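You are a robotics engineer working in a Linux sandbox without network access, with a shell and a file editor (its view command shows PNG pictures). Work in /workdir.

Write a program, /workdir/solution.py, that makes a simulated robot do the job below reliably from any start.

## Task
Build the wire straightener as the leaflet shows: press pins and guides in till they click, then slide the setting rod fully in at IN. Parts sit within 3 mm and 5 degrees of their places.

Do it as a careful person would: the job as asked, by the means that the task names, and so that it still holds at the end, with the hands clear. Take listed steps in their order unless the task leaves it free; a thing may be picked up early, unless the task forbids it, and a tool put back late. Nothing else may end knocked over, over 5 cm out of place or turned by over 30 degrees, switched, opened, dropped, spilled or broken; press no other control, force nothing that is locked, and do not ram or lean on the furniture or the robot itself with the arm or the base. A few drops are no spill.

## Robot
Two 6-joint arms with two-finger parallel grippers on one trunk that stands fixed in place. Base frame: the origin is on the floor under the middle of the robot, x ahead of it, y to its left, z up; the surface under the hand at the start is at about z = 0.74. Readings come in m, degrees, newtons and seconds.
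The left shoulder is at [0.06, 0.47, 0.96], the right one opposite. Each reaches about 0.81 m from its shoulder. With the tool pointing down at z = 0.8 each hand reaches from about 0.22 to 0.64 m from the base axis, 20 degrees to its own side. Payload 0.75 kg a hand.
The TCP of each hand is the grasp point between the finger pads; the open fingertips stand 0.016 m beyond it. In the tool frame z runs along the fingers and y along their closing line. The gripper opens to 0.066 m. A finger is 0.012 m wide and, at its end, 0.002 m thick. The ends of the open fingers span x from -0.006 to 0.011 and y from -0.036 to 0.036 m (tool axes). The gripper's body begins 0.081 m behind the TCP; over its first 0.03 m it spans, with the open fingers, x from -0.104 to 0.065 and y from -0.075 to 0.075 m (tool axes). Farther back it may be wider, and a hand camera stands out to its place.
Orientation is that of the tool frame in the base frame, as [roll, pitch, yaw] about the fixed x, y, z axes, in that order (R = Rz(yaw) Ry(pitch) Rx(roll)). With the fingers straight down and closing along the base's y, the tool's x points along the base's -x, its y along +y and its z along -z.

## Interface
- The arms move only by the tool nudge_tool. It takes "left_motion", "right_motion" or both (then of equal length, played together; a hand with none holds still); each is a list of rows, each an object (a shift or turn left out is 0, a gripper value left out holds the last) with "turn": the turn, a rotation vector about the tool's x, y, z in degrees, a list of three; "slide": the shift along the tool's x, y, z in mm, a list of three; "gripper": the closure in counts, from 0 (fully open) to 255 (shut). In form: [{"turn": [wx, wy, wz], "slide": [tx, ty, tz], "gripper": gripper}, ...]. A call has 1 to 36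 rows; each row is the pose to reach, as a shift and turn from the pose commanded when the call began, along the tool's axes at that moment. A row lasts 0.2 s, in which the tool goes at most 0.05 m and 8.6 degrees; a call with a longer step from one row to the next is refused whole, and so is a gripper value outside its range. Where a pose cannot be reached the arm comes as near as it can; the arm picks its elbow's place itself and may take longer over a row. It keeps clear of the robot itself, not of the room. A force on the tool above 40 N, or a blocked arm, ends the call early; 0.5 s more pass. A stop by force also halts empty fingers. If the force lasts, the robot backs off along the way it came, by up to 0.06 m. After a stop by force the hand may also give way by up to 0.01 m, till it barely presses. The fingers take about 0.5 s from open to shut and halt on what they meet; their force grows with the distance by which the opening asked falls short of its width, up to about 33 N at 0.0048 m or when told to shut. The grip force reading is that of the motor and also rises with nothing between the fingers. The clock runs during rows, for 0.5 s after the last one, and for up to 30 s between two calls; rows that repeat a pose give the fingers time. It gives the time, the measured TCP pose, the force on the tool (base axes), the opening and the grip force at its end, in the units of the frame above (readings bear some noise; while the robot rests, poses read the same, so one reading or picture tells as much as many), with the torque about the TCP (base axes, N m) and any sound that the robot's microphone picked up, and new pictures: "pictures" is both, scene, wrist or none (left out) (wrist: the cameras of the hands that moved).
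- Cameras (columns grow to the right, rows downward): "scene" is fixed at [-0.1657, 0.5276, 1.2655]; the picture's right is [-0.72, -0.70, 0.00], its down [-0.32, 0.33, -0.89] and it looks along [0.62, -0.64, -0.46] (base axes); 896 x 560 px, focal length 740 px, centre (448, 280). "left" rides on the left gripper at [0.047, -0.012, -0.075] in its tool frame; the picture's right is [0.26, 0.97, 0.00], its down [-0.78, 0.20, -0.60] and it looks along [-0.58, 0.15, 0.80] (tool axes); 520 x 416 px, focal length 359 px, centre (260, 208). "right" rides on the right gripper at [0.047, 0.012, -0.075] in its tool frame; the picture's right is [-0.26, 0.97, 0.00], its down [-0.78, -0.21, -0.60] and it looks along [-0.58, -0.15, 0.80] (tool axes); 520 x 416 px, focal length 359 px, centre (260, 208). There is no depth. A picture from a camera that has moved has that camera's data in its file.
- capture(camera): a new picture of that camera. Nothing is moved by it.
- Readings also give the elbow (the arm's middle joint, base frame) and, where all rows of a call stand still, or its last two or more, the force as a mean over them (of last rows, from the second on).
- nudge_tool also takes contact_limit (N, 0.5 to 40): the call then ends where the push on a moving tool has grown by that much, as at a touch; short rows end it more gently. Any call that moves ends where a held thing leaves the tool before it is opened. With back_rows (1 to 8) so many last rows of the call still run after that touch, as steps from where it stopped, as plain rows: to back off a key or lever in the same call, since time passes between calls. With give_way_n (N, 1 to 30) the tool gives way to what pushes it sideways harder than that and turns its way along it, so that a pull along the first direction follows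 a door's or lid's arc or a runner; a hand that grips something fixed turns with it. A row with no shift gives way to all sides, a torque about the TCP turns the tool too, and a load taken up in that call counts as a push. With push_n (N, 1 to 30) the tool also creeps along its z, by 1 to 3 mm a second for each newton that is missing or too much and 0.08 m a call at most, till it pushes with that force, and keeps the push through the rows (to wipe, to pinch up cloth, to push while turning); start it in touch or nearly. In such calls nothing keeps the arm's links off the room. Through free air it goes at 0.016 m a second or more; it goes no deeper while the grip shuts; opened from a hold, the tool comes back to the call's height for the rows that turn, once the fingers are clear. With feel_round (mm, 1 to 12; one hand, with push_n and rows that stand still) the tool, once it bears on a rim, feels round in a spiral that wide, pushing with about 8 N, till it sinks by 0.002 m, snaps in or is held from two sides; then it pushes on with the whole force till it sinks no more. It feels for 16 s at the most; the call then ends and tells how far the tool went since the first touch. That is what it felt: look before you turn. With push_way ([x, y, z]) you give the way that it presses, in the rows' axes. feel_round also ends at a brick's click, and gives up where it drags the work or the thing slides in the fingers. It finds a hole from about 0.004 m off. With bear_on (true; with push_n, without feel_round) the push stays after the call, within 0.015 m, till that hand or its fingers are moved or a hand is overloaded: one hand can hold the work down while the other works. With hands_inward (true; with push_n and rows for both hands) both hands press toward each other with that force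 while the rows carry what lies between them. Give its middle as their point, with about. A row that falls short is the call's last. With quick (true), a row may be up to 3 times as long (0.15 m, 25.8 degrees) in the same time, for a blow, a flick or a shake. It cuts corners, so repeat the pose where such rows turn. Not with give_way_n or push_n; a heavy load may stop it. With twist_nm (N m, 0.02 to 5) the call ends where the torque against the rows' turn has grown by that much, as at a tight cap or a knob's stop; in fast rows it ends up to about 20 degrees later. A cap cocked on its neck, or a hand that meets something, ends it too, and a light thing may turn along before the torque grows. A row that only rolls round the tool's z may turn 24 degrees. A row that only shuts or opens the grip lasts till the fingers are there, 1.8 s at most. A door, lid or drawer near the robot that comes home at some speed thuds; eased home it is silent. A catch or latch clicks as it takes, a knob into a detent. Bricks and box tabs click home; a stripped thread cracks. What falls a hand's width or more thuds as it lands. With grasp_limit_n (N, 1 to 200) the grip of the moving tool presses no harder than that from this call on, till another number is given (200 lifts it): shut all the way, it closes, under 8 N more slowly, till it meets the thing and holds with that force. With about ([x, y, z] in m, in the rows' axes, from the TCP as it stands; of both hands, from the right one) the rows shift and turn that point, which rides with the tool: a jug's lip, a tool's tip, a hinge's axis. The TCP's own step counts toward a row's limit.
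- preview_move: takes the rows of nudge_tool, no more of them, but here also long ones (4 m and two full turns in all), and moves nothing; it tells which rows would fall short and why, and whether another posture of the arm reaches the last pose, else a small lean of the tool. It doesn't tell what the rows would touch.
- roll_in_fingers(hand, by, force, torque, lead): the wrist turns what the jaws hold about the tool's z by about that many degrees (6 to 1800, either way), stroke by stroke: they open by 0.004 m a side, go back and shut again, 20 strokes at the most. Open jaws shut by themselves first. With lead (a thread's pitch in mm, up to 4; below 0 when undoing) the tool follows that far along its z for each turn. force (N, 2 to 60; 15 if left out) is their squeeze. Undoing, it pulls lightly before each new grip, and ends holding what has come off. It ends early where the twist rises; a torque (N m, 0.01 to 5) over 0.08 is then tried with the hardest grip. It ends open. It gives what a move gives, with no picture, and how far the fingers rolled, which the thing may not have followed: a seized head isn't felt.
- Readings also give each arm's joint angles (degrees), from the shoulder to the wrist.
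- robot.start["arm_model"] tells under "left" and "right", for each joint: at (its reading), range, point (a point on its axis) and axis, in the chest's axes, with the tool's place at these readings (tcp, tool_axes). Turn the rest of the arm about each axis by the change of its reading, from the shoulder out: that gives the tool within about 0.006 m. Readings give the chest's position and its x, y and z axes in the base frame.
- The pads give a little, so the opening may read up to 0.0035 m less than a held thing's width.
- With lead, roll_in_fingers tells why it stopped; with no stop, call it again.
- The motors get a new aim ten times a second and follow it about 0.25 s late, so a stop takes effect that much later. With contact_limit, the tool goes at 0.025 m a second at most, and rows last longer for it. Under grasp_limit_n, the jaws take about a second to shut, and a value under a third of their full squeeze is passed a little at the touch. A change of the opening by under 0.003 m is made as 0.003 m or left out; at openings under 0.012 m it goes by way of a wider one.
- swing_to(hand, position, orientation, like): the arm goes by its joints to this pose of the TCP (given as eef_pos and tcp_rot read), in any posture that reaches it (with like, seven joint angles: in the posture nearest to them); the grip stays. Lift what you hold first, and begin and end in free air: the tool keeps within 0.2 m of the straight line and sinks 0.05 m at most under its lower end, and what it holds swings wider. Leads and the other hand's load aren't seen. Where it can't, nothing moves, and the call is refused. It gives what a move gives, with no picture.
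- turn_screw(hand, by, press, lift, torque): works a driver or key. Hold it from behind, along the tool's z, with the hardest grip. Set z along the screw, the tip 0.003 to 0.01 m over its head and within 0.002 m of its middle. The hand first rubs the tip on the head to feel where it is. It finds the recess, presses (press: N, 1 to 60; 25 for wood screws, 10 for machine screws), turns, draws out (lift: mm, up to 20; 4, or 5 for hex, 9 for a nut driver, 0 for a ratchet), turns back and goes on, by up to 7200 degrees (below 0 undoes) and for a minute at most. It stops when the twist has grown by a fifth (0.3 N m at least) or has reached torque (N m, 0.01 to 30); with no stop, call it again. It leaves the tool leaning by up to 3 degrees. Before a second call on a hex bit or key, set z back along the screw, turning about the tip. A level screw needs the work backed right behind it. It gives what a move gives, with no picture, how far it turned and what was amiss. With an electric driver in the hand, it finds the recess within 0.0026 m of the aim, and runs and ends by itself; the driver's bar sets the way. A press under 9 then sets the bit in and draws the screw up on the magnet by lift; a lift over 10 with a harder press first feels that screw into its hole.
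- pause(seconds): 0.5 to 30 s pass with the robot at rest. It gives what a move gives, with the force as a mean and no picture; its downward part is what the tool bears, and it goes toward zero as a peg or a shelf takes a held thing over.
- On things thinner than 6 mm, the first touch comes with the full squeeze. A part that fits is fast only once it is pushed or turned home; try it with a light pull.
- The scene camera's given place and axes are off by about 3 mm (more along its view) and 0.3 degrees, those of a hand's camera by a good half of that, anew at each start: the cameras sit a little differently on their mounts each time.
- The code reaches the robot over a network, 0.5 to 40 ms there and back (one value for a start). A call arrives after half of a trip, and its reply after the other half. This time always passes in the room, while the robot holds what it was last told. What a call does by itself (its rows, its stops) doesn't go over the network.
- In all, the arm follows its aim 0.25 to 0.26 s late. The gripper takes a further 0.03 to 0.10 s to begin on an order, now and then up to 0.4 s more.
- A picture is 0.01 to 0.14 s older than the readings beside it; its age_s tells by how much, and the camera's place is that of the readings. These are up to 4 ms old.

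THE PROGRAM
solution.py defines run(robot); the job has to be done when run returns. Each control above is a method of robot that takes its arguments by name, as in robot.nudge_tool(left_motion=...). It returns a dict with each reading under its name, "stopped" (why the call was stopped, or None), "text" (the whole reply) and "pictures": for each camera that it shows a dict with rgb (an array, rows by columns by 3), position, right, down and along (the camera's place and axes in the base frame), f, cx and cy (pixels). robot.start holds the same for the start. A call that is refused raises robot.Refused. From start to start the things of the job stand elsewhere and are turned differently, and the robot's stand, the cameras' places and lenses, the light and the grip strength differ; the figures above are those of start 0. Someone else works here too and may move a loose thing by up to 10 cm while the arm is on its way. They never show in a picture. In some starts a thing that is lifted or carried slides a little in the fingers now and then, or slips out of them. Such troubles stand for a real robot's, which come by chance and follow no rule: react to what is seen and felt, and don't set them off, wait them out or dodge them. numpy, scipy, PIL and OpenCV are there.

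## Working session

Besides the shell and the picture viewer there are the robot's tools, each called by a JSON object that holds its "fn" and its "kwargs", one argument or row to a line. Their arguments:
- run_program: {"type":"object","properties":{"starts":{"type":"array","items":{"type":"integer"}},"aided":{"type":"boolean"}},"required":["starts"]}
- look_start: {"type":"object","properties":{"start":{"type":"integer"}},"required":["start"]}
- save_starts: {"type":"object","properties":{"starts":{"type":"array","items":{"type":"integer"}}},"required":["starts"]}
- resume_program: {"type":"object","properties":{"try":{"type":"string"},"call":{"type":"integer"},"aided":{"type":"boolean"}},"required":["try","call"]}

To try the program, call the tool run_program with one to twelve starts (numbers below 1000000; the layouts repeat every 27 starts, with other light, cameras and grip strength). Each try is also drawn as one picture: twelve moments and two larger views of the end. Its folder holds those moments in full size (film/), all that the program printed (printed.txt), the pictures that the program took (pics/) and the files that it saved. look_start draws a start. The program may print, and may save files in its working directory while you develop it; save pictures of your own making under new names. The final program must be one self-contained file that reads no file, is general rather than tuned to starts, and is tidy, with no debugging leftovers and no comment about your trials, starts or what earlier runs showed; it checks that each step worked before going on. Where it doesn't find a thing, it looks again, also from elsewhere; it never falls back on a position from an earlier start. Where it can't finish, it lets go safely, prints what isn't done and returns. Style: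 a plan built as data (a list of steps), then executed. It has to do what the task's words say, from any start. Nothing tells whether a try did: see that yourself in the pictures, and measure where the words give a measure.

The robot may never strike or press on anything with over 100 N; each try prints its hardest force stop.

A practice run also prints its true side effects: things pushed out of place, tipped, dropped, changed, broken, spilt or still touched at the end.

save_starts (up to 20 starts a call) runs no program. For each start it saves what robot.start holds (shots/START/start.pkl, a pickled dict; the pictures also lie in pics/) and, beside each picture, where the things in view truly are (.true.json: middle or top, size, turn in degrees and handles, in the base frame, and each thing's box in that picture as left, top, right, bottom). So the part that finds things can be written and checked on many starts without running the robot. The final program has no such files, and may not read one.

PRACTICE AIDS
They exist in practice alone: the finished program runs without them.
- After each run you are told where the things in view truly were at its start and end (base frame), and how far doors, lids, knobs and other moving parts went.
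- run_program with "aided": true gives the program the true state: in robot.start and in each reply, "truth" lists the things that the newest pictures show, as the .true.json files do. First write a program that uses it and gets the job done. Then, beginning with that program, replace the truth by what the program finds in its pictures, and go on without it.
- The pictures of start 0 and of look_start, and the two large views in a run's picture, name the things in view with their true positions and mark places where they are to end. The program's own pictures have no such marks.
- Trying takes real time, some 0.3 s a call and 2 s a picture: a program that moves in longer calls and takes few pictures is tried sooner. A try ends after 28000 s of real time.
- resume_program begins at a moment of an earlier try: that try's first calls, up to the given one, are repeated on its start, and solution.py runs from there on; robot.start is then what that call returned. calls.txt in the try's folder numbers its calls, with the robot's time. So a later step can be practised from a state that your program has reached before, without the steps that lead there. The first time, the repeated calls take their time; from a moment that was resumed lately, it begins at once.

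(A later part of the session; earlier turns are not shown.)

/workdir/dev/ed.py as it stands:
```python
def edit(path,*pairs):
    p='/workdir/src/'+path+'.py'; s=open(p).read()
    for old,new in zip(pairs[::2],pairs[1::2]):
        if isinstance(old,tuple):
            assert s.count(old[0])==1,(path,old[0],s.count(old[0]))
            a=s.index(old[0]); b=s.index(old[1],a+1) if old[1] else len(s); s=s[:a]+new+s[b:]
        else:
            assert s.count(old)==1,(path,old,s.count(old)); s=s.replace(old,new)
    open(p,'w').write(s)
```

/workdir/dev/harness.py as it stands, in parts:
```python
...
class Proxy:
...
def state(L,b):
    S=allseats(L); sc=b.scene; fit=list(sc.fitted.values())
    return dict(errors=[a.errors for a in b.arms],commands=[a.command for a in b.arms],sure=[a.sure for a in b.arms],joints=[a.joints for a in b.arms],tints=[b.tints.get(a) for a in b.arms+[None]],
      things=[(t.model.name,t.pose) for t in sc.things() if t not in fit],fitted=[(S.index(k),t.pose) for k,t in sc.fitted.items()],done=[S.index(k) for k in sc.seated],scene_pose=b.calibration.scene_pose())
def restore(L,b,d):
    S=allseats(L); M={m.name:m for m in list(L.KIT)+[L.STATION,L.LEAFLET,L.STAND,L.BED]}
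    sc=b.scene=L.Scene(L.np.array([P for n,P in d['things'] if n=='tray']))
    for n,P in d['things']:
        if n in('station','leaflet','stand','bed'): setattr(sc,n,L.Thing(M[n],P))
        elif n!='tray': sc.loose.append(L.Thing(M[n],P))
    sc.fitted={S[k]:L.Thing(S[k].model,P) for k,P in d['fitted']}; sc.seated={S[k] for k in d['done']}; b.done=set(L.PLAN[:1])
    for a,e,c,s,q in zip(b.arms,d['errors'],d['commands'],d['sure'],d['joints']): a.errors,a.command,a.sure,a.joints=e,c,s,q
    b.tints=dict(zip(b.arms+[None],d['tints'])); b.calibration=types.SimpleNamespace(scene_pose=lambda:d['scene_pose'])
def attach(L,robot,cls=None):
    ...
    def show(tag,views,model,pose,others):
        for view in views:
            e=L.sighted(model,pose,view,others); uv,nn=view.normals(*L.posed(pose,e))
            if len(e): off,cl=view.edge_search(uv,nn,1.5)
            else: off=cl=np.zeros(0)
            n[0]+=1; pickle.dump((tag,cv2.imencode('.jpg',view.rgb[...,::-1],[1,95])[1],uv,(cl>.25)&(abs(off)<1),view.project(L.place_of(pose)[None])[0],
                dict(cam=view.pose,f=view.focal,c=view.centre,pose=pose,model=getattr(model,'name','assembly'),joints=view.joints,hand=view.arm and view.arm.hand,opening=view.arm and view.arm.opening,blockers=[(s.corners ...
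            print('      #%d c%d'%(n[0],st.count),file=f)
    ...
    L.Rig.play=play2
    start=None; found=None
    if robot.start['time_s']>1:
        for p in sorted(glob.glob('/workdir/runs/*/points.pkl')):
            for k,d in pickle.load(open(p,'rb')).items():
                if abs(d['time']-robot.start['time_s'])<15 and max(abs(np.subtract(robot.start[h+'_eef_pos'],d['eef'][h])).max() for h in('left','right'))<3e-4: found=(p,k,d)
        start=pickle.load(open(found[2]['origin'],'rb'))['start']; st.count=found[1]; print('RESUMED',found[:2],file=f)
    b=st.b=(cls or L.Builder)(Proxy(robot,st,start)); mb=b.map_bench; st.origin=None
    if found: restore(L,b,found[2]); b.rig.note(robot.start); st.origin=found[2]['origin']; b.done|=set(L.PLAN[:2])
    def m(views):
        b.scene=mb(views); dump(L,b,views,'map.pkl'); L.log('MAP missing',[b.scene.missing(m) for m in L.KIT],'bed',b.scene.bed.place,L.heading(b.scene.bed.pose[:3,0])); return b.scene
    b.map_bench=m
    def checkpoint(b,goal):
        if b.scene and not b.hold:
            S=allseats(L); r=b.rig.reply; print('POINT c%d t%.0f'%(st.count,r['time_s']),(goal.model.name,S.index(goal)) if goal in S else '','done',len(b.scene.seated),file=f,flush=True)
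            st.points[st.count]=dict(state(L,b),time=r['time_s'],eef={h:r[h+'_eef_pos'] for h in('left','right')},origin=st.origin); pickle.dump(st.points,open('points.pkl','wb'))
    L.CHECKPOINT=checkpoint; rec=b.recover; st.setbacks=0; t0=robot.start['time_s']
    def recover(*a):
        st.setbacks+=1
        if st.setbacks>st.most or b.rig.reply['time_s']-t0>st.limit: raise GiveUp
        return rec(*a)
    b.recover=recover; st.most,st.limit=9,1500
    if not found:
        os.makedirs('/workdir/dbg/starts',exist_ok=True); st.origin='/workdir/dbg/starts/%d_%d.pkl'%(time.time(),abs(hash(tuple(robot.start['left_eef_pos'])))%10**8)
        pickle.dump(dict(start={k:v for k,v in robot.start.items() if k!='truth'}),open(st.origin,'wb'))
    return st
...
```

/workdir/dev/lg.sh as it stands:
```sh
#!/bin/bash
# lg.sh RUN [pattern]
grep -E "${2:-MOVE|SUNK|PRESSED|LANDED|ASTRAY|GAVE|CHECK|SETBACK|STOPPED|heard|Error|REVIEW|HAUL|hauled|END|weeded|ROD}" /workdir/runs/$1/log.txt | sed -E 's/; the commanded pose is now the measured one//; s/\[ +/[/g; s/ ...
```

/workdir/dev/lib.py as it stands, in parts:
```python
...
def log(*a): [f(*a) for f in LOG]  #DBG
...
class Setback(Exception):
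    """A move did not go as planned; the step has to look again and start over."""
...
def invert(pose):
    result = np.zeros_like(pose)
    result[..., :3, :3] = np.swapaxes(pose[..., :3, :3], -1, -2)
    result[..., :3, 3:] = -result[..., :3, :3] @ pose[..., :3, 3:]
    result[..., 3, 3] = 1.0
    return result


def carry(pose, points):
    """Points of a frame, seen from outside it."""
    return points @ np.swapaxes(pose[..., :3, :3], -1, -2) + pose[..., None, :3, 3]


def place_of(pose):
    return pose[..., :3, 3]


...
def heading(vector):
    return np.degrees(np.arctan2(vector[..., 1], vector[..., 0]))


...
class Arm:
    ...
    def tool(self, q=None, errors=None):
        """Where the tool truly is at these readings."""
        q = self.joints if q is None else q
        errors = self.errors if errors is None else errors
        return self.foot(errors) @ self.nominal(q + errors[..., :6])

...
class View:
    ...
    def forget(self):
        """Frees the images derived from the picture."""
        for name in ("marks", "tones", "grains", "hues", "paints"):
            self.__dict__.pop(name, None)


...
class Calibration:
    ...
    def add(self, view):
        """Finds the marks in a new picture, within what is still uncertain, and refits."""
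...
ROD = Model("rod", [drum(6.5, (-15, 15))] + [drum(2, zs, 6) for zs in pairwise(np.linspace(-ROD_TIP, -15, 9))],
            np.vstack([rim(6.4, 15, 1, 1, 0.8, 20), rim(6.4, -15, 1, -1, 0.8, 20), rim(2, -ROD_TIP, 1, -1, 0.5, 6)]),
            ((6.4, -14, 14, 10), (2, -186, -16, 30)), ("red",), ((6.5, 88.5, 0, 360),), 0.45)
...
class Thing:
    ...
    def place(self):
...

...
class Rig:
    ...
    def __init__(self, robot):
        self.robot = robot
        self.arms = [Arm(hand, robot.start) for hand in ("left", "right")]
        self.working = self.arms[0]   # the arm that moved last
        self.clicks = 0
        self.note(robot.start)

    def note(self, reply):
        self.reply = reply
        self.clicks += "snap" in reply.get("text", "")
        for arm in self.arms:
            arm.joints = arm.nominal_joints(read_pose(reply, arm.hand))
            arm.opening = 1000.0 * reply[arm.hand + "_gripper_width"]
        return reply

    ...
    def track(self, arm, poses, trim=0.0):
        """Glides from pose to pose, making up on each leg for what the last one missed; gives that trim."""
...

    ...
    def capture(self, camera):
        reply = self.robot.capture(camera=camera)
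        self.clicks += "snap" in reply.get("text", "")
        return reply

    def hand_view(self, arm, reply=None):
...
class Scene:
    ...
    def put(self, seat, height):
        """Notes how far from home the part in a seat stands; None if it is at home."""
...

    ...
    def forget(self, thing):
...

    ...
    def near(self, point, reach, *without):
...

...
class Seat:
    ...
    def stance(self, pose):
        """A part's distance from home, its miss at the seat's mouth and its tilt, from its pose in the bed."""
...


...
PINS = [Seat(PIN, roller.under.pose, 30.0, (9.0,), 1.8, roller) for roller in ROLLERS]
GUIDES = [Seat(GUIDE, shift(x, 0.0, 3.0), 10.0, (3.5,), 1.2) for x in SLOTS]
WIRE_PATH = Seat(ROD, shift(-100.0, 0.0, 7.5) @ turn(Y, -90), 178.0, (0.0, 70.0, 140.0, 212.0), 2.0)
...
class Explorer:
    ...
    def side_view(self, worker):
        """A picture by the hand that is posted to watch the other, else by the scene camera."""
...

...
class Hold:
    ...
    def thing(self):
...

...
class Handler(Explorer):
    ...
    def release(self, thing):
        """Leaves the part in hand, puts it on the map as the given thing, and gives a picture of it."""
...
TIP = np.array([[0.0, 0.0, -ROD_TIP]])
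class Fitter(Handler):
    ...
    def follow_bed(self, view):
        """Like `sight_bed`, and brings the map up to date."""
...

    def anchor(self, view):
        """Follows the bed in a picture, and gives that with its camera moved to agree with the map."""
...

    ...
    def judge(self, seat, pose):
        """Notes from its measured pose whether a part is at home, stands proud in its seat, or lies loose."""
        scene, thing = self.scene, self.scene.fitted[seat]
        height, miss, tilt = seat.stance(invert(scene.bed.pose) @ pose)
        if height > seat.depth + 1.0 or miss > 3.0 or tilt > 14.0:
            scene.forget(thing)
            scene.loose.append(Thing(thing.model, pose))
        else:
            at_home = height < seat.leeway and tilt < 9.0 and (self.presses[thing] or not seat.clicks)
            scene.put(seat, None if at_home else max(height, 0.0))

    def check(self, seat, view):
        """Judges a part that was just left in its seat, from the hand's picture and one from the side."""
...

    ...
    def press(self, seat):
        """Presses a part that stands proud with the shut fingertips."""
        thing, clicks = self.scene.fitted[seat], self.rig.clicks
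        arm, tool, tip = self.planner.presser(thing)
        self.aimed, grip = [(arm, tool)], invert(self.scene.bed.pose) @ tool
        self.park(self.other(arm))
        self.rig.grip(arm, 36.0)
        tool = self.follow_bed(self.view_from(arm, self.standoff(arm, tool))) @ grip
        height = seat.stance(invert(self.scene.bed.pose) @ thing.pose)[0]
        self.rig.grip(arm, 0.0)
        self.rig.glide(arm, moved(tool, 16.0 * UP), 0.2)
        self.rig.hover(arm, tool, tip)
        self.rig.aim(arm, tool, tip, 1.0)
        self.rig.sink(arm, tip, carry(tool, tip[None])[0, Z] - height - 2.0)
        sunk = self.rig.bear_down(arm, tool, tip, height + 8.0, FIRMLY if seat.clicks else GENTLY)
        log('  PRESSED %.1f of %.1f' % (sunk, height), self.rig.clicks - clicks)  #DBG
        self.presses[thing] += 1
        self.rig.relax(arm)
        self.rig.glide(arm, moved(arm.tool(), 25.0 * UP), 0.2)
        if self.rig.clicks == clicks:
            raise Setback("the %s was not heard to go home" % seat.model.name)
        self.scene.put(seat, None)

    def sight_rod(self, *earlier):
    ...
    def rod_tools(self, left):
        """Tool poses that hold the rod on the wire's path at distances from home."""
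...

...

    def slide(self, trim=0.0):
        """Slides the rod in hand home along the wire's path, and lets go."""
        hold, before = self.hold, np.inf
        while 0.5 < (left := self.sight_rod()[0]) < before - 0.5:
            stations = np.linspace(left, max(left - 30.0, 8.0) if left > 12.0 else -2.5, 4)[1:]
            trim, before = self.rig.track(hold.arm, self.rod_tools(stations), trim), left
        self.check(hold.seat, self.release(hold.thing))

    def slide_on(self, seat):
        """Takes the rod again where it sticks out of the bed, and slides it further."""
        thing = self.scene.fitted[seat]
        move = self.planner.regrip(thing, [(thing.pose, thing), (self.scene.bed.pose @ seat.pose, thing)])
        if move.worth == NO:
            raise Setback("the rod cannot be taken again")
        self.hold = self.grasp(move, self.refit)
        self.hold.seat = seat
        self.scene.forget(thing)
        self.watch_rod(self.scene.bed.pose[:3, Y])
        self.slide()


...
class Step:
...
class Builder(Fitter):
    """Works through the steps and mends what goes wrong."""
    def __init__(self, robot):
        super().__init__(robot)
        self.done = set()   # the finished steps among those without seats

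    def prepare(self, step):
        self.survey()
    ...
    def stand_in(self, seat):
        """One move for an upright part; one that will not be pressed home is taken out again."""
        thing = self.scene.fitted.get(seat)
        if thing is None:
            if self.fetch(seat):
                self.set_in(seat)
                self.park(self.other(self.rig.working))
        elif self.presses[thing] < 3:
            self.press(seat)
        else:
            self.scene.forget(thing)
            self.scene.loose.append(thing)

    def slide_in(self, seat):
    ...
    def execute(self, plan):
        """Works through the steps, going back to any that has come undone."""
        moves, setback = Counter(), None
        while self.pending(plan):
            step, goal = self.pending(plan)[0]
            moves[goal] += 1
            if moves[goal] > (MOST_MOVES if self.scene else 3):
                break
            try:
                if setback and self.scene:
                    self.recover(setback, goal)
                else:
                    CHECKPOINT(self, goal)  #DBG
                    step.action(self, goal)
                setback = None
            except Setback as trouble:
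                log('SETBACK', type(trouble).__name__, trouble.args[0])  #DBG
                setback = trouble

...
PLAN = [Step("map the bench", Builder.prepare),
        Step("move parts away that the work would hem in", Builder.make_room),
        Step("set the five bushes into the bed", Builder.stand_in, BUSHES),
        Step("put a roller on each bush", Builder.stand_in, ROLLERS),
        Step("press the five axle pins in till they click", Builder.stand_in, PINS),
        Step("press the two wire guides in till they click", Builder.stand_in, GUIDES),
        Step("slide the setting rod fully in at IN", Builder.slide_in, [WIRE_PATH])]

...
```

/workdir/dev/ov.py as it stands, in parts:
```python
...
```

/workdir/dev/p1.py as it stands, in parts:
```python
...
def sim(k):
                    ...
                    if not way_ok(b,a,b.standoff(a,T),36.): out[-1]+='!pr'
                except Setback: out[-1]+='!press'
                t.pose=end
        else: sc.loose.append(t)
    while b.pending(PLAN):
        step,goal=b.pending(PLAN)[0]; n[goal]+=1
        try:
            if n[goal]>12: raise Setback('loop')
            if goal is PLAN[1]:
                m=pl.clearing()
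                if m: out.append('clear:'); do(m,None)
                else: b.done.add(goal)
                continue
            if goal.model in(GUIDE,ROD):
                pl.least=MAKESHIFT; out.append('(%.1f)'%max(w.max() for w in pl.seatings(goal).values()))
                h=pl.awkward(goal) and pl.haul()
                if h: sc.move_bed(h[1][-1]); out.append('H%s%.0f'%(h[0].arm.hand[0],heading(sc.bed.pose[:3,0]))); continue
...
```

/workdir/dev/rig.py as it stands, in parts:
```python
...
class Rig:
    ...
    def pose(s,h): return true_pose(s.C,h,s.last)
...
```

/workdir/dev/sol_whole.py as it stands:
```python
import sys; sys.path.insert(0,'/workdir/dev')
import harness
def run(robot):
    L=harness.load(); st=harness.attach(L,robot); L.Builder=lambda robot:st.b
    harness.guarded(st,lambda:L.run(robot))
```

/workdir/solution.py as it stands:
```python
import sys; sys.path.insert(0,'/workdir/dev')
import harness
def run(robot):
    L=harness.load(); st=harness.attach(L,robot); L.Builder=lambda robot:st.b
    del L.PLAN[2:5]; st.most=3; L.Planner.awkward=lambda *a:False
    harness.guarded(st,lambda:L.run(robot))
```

View /workdir/runs/019_start13/film.png

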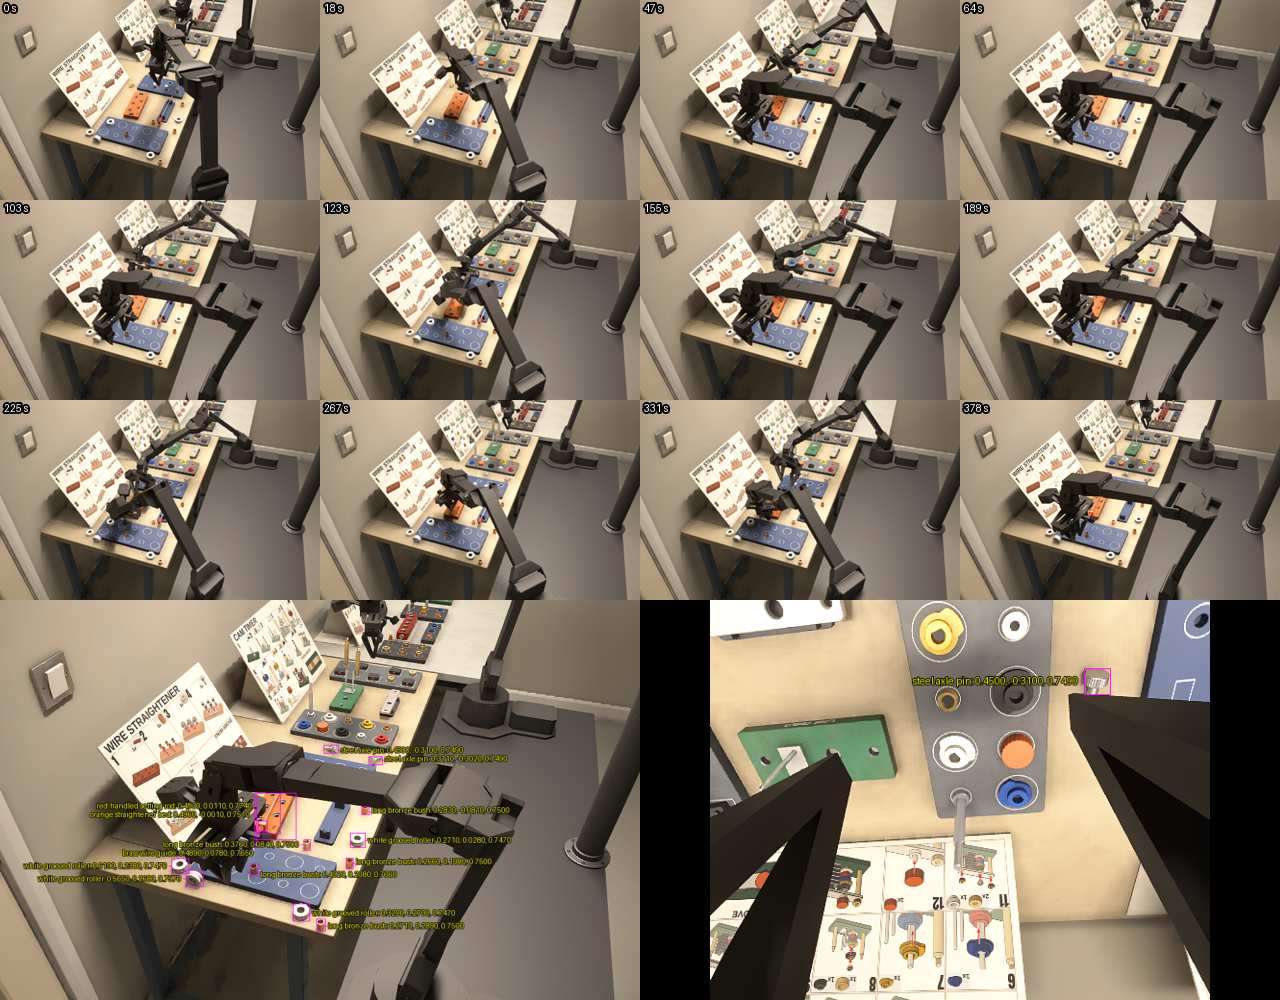

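```bash
cd /workdir; awk '/^MOVE rod/{f=1} f' runs/019_start13/log.txt | grep -vE "track|settle" | sed -E 's/\[ +/[/g; s/  +/ /g' | awk '/^ #/{printf "%s",$1; next} {printf "\n%s ",substr($0,1,80)}' | grep -vE "^ bed" | head -60
```

```text
MOVE rod left [341.5 86.9 769.9] final worth 19.0 tilt 18 t 272 
 refit rod [-0.8 0.5 0. ] 0.79 112 #39
 gripped 11.4 of 13.0 from 33.0 [0.7 -0.5 -0. ] 
 gauge [-0.6 -0.3 0.7 0.2 1.2 0.6] 0.71 0.68 42 #40
 gauge [0.2 0.2 -0.9 -0.2 -0.4 -0.8] 0.74 0.61 40 #41
 post across 2.71 shown 1.00 at 230 room 41 of 135 
 post across 1.82 shown 1.00 at 290 room 39 of 133 
 gauge [-0.5 -1. -1.1 0.1 0.4 0.3] 0.68 0.68 144 #44#45
 ROD [212.8 17.4 0.9] tip [-34.8 5.7 16.5] handle [-212.8 2.9 17.7] bed [492.7 4 
 gauge [0.1 -0.5 -0.2 -0.1 0.1 -0.5] 0.71 0.70 141 #47#48
 ROD [205.2 1.9 0.6] tip [-27.2 -0.3 -1.7] handle [-205.2 -1.9 -0.6] bed [493.1  
 gauge [0.2 0.9 0.1 0.1 -0.1 0.3] 0.72 0.71 141 #50#51
 ROD [192.8 2.4 0.5] tip [-14.8 0.7 2.3] handle [-192.8 2.1 1.5] bed [493.4 4.5] 
 gauge [-0.1 0.3 0. -0. 0.1 -0.2] 0.72 0.72 141 #53#54
 ROD [183.7 1.8 0.3] tip [-5.7 0.2 1.8] handle [-183.7 -0.6 2.1] bed [493.3 4.5] 
 gauge [-0.8 -0.5 0.1 0.1 0. 0.1] 0.69 0.70 130 #56#57
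 ROD [167.7 0.7 0.1] tip [10.3 -0.6 0.4] handle [-167.7 -0.1 0.4] bed [493. 4.7] 
 gauge [0.5 -0.2 -0.1 -0.1 0.5 -0.4] 0.70 0.69 89 #59
 ROD [168.3 1.6 0.6] tip [9.7 0.2 -1.6] handle [-168.3 -0.4 0.4] bed [493. 4.6]  
 gauge [1.3 0.3 -0.1 0. 0.1 0.2] 0.66 0.64 93 #61
 ROD [138.4 0.4 0.1] tip [39.6 -0.1 -0.4] handle [-138.4 0.4 -0.5] bed [493.3 4. 
 gauge [-0.8 -0.6 -0.7 -0.1 0.5 -0.2] 0.65 0.65 88 #63
 ROD [108.6 0.9 0.5] tip [69.4 1.1 -0.1] handle [-108.6 0.3 1.4] bed [492.8 4.8] 
 gauge [-0.8 -0.2 -1.1 -0.2 -0.6 -0.5] 0.71 0.71 88 #65
 ROD [78.1 1.3 0.7] tip [99.9 0.6 2.4] handle [-78.1 -0.6 0.4] bed [493.6 4.8] - 
 gauge [-0.5 -0.2 -0.2 0. -0.6 0.2] 0.73 0.75 83 #67
 ROD [49.3 1.1 0.6] tip [128.7 -1.2 2.1] handle [-49.3 0.2 0.6] bed [493.2 4.5]  
 gauge [-0.4 -0.1 0. -0.3 -0.8 -0.9] 0.66 0.65 71 #69
 ROD [18.3 0.4 1.5] tip [159.6 3.7 2.6] handle [-18.3 -0.6 -0.2] bed [493.1 4.4] 
 gauge [-0.3 -0.1 -0.4 -0.1 -0.4 -0.3] 0.64 0.65 67 #71
 ROD [7.2 1.9 0.4] tip [170.8 0.9 2.3] handle [-7.2 -0.2 1.8] bed [493.3 4.5] -8 
 gauge [1.1 -0.1 -1.2 -0.4 -0.9 -1.3] 0.71 0.67 63 #73
 ROD [5.7 1. 1. ] tip [172.3 3.9 0. ] handle [-5.7 0.6 -0.4] bed [493.4 4.1] -84 
 gauge [1.5 -0.1 -1.4 -0.5 -1. -1.6] 0.67 0.74 63 #75
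 ROD [6.3 2.4 1.7] tip [171.6 6.3 -2.3] handle [-6.3 0.7 -1.9] bed [493.4 4.5] - 
 CHECK rod [7.2 0.2 3.9] 0.77 192 2 #78#79
POINT c218 t343 ('rod', 17) done 2 
 refit rod [-1.3 1.4 -0.1] 0.78 110 #80
 gripped 11.4 of 13.0 from 31.0 [0.2 -3.1 0.5] 
 post across 2.63 shown 0.75 at 290 room 45 of 46 
 gauge [-2.6 -0.4 1.8 -0.6 -1.8 -2.1] 0.68 0.68 34 #82
 ROD [5.7 0.1 3.8] tip [171.9 8. 8.4] handle [-5.7 -1. -0.9] bed [493.6 3.5] -84 
 gauge [-0.4 -0.3 0.7 -0.4 -2.6 -1.2] 0.77 0.78 31 #84
 ROD [-0.3 0.8 3. ] tip [178. 4.9 8.6] handle [0.3 0.4 -0.4] bed [493.7 3.1] -84 
 CHECK rod [0.9 0.6 2. ] 0.71 155 2 #87#88
END cpu 56 sim 378 calls 239 
```

```bash
cd /workdir; python dev/ov.py 019_start13 44:0 45:0 53:130 54:130 69:0 75:0 78:0 87:0
```

```text
(no output)
```

View /workdir/dbg/a.png

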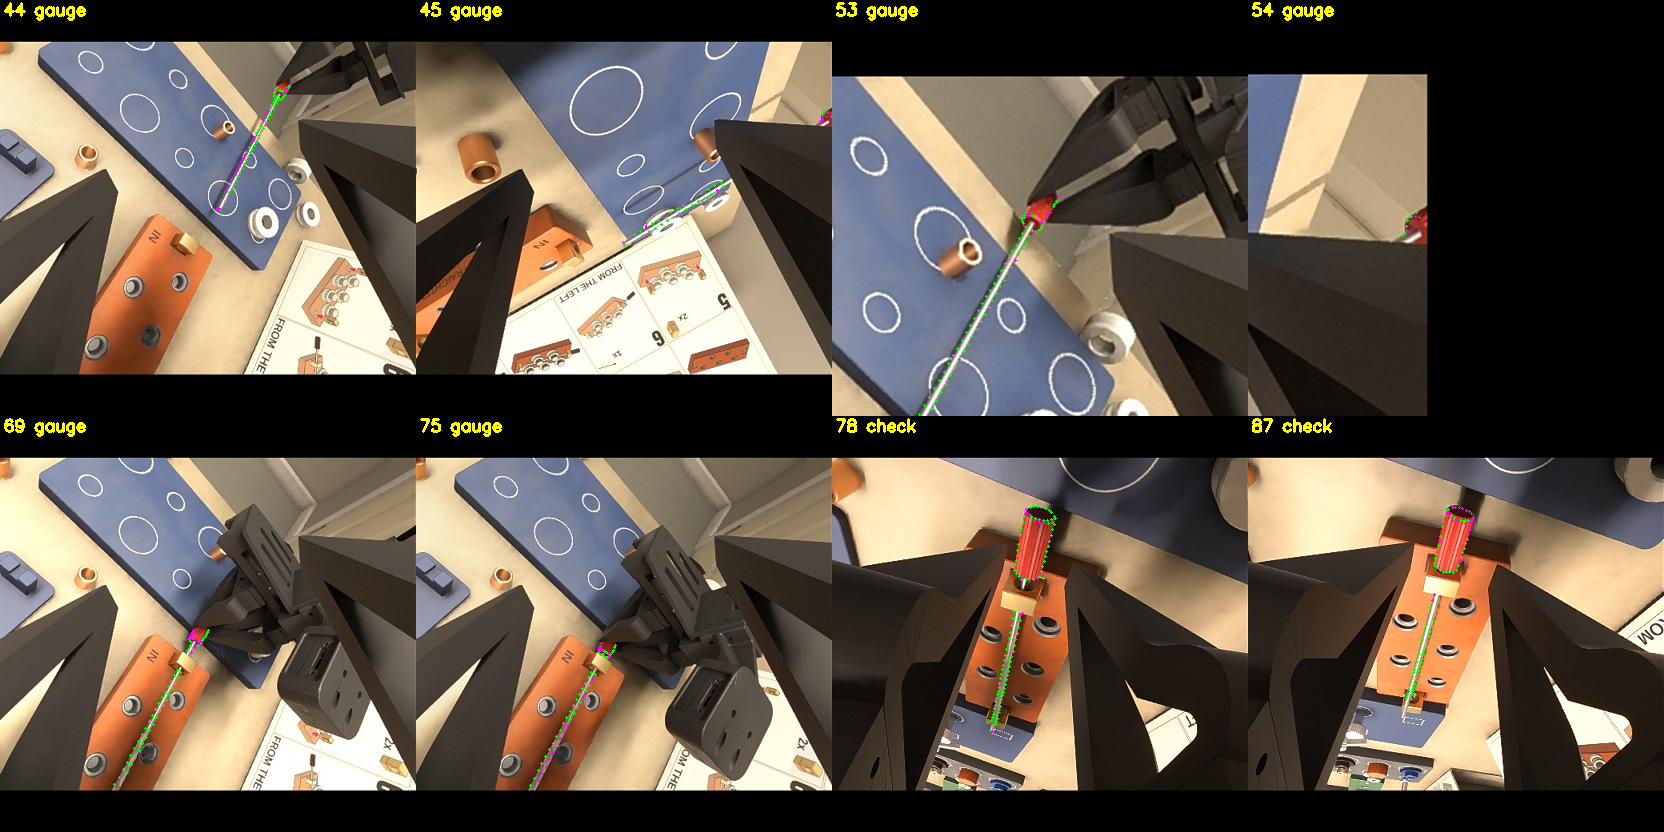

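```bash
cd /workdir; grep -h "heard" runs/01[6789]*/log.txt | sort | uniq -c; grep -n -B3 -A3 "heard: pop" runs/019_start40/log.txt | cut -c1-150; ls runs/019_start40; sed -n 255,262p runs/019_start40/calls.txt | cut -c1-300; for r in 25 52; do dev/lg.sh 019_start$r "MOVE|SUNK|LANDED|CHECK|SETBACK|STOPPED|heard|END"; done
```

```text
      3       [heard: pop]
     32       [heard: snap]
      1     BEAR 8.00 {'feel_round': 3.0} time_s: 402.2|right_ft_force: [-1.5, 0.1, -1.6]|right_mean force: [-2.03, -2.21, 9.59]|right_ft_torque: [0.02, -0.16, -0.21]|right_gripper_width: 0.0172|right_finger_force: 33.3|the right tool went since the first touch: [-0.0003, -0.0003, -0.002]|heard: snap|stopped in row 2 (right hand): it sank and bears again, or is held from two sides; the commanded pose is now the measured one
      1     BEAR 8.00 {'feel_round': 3.0} time_s: 436.6|right_ft_force: [-1.8, -0.4, 1.4]|right_mean force: [-0.17, -0.95, 9.56]|right_ft_torque: [0.03, -0.05, -0.06]|right_gripper_width: 0.0172|right_finger_force: 32.9|the right tool went since the first touch: [-0.0004, -0.0011, -0.0033]|heard: snap|stopped in row 2 (right hand): it sank and bears again, or is held from two sides; the commanded pose is now the measured one
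394-  gauge [ 0.   0.5 -0.9  0.  -0.2  0.2] 0.59 0.58 56
395-      #89 c256
396-  ROD [19.8  1.1  0.2] tip [158.2  -0.2   1.4] handle [-19.8   0.3   0.9] bed [496.2  -4. ] -84.75 [-7.6, 6.6, 2.4]
397:      [heard: pop]
398-    track [ 2.4  0.2 -1.6] [ 0.4  0.4 -0.5  0.3  0.2 -0.2] [-6.4, 6.8, 2.8]
399-    track [-0.9  0.6  0.3] [ 0.4  0.3 -0.2  0.3  0.1 -0.2] [-6.7, 5.7, 3.7]
400-      [heard: snap]
calls.pkl
calls.txt
film
film.png
lib.py
log.txt
map.pkl
ov
pics
points.pkl
printed.txt
solution.py
255 373.4 s nudge_tool
256 373.5 s capture
257 375.1 s nudge_tool
258 376.3 s nudge_tool
259 377.2 s nudge_tool
260 377.3 s capture
261 378.5 s nudge_tool
262 379.5 s nudge_tool
MOVE guide right [641.2 -205.6 749.2] [593.3 -202.1 765. ] worth 17.6 tilt 16 t 61
MOVE guide right [592.2 -203.1 765.3] final worth 14.7 tilt 55 t 118
 LANDED guide [0. -0.2 -2.3] tilt 34
 SUNK 2.9 of 6.5
 LANDED guide [-0.3 -0.4 -4. ] tilt 31
 SUNK 8.4 of 6.5
 CHECK guide [0.8 0.3 1.7] 0.72 118 2
 [heard: snap]
MOVE guide right [502.2 -225. 762.2] [343.3 -122.1 746. ] worth 16.8 tilt 1 t 211
MOVE guide left [343.8 -123.8 746.6] final worth 10.6 tilt 42 t 246
 LANDED guide [0.2 1.1 -3.9] tilt 48
 SUNK 7.8 of 6.5
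 CHECK guide [1.1 0.6 2.1] 0.74 158 2
 [heard: snap]
MOVE rod left [395.3 131.6 769.8] final worth 18.9 tilt 18 t 319
 CHECK rod [1.2 0.2 0.2] 0.77 187 2
END cpu 56 sim 393 calls 262
MOVE guide right [643.4 -207. 749.2] [586.3 -193.2 765. ] worth 16.5 tilt 31 t 63
MOVE guide right [583.5 -194.9 765.4] final worth 14.5 tilt 45 t 122
 LANDED guide [-0.7 -0.4 -1.5] tilt 44
 SUNK 7.9 of 6.5
 CHECK guide [0.9 0.1 0.3] 0.71 118 2
 [heard: snap]
MOVE guide right [504.4 -225.8 762.1] [346.3 -123.2 746. ] worth 16.8 tilt 1 t 194
MOVE guide left [347.8 -122.1 746.3] final worth 10.9 tilt 39 t 234
 LANDED guide [-0.5 -0.2 -2.8] tilt 50
 SUNK 8.3 of 6.5
 CHECK guide [1.2 1.1 3.3] 0.76 141 2
 [heard: snap]
MOVE rod left [398.5 130.6 769.9] final worth 18.9 tilt 18 t 312
 [heard: pop]
 [heard: snap]
 CHECK rod [0.8 0.2 0.2] 0.83 173 2
END cpu 63 sim 378 calls 248
```

```bash
cd /workdir/dev; export OMP_NUM_THREADS=1 OPENBLAS_NUM_THREADS=1; python - <<'E'
from ed import edit
edit('f_motion',
'''        self.clicks = 0
''','''        self.clicks = 0               # of parts going home, less those of parts coming out again
''',
'''    def note(self, reply):
        self.reply = reply
        self.clicks += "snap" in reply.get("text", "")
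''','''    def hear(self, reply):
        sounds = " ".join(text for text in reply.get("text", "").splitlines() if text.startswith("heard"))
        self.clicks += sounds.count("snap") - sounds.count("pop")
        return reply

    def note(self, reply):
        self.reply = self.hear(reply)
''',
'''        reply = self.robot.capture(camera=camera)
        self.clicks += "snap" in reply.get("text", "")
        return reply
''','''        return self.hear(self.robot.capture(camera=camera))
''')
edit('m_work',
'''            at_home = height < seat.leeway and tilt < 9.0 and''','''            at_home = height < seat.leeway and tilt < min(9.0, 300.0 / seat.depth) and''',
'''        """Presses a part that stands proud with the shut fingertips."""''','''        """Presses a part with the shut fingertips; tells whether it clicked."""''',
'''        if self.rig.clicks == clicks:
            raise Setback("the %s was not heard to go home" % seat.model.name)
        self.scene.put(seat, None)
''','''        return self.rig.clicks > clicks
''',
('''    def slide(self, trim=0.0):''','''    def slide_on(self, seat):'''),
'''    def rod_left(self):
        """How far the rod in hand is from home, with the bed sighted anew."""
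        view = self.anchor(self.side_view(self.hold.arm))  #DBG
        show('slide', [view], ROD, self.hold.thing.pose, self.scene.near(self.scene.bed.place, 200.0))  #DBG
        log('  ROD', np.array(WIRE_PATH.stance(invert(self.scene.bed.pose) @ self.hold.thing.pose)), 'tip', carry(invert(self.scene.bed.pose) @ self.hold.thing.pose, TIP)[0] - [-85, 0, 7.5], 'handle', place_of(invert(self.scene.bed.pose) @ self.hold.thing.pose) - [-100, 0, 7.5], 'bed', self.scene.bed.place[:2], heading(self.scene.bed.pose[:3, X]), self.rig.reply[self.hold.arm.hand + '_ft_force'])  #DBG
        if 0:  #DBG
         self.follow_bed(self.side_view(self.hold.arm))
        return WIRE_PATH.stance(invert(self.scene.bed.pose) @ self.hold.thing.pose)[0]

    def slide(self, trim=0.0):
        """Slides the rod in hand home along the wire's path, with a new run where it sticks, and lets go."""
        hold, left = self.hold, self.rod_left()
        for run_up in (0.0, 10.0, 20.0):
            if run_up:
                trim = self.rig.track(hold.arm, self.rod_tools([left + run_up]))
            left, before = left + run_up, np.inf
            while 0.5 < left < before - 1.0:
                stations = np.linspace(left, max(left - 30.0, 10.0) if left > 14.0 else -2.5, 3)[1:]
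                trim = self.rig.track(hold.arm, self.rod_tools(stations), trim)
                left, before = self.rod_left(), left
            if left < 1.5:
                break
        self.check(hold.seat, self.release(hold.thing))

''',
'''        self.hold.seat = seat
        self.scene.forget(thing)
''','''        self.hold.seat, self.hold.part.pose = seat, invert(move.arm.tool()) @ thing.pose
        self.scene.forget(thing)
''')
edit('m_work','''        if 0:  #DBG
         self.follow_bed(self.side_view(self.hold.arm))
''','''        self.follow_bed(self.side_view(self.hold.arm))  #FINAL
''')
edit('z_run',
'''        self.done = set()   # the finished steps among those without seats
''','''        self.done = set()        # the finished steps among those without seats
        self.moves = Counter()   # made for each seat, or step without seats
''',
'''        elif self.presses[thing] < 3:
            self.press(seat)
        else:
            self.scene.forget(thing)
            self.scene.loose.append(thing)
''','''        elif self.presses[thing] >= 3:
            self.scene.forget(thing)
            self.scene.loose.append(thing)
        elif self.press(seat):
            self.scene.put(seat, None)
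        else:
            raise Setback("the %s was not heard to go home" % seat.model.name)

    def confirm(self, step):
        """Presses the guides and pins again in turn, while fewer clicks have held than there are such parts."""
        seats = [seat for seat in GUIDES + PINS if seat in self.scene.fitted]
        if self.rig.clicks < len(seats):
            self.press(seats[(self.moves[step] - 1) % len(seats)])
        else:
            self.done.add(step)
''',
'''        moves, setback = Counter(), None
''','''        setback = None
''',
'''            moves[goal] += 1
            if moves[goal] >''','''            self.moves[goal] += 1
            if self.moves[goal] >''',
'''        Step("slide the setting rod fully in at IN", Builder.slide_in, [WIRE_PATH])]''',
'''        Step("make sure that all pins and guides have clicked", Builder.confirm),
        Step("slide the setting rod fully in at IN", Builder.slide_in, [WIRE_PATH]),
        Step("make sure that the rod has lifted no pin or guide", Builder.confirm)]''')
s=open('harness.py').read()
s=s.replace("done=[S.index(k) for k in sc.seated],","done=[S.index(k) for k in sc.seated],clicks=b.rig.clicks,")
s=s.replace("b.done=set(L.PLAN[:1])","b.done=set(L.PLAN[:1]); b.rig.clicks=d.get('clicks',0)")
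s=s.replace("b.rig.note(robot.start); st.origin","b.rig.note(robot.start); b.rig.clicks=found[2].get('clicks',0); st.origin")
s=s.replace("st.most,st.limit=9,1500","st.most,st.limit=12,2000")
open('harness.py','w').write(s)
s=open('p1.py').read()
s=s.replace("            if goal is PLAN[1]:","            if step.action is Builder.confirm: b.done.add(goal); continue\n            if goal is PLAN[1]:")
open('p1.py','w').write(s)
E
cat build.py
```

```text
import glob,sys
def source(final=False):
    s=''.join(open(f).read() for f in sorted(glob.glob('/workdir/src/*.py'))).rstrip()+'\n'
    return ''.join(l for l in s.splitlines(True) if not(final and l.rstrip().endswith('#DBG')))
if __name__=='__main__':
    open('/workdir/dev/lib.py','w').write(source())
    if 'final' in sys.argv: open('/workdir/solution.py','w').write(source(True))
```

```bash
cd /workdir/dev; export OMP_NUM_THREADS=1 OPENBLAS_NUM_THREADS=1; cat > build.py <<'E'
import glob,sys
def source(final=False):
    s=''.join(open(f).read() for f in sorted(glob.glob('/workdir/src/*.py'))).rstrip()+'\n'
    s=''.join(l for l in s.splitlines(True) if not l.rstrip().endswith('#DBG' if final else '#FINAL'))
    return s.replace('  #FINAL','')
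if __name__=='__main__':
    open('/workdir/dev/lib.py','w').write(source())
    if 'final' in sys.argv: open('/workdir/solution.py','w').write(source(True))
E
python build.py; python -m pyflakes lib.py 2>&1 | head; timeout 500 python p1.py 2; cp sol_whole.py ../solution.py; df -h /workdir | tail -1; du -sh ../runs
```

```text
python3.13: No module named pyflakes
2 52s 3 bR5/20 bR15/19 bL25/19 bL40/18 bL35/16 rL23/15 rL41/14 rL24/15 rL44/11 rL30/12 pR5/20pr0 pR29/15pr10 pR35/15pr20 pR25/13pr0 pR>*23/20 pR49/18pr10 (10.0) gR30/10pr0 (8.8) gR>0/16 (8.8) gR40/14pl10 (9.2) roL18/19<84>
/dev/vda        252G  4.0G   78G   5% /
2.3G	../runs
```

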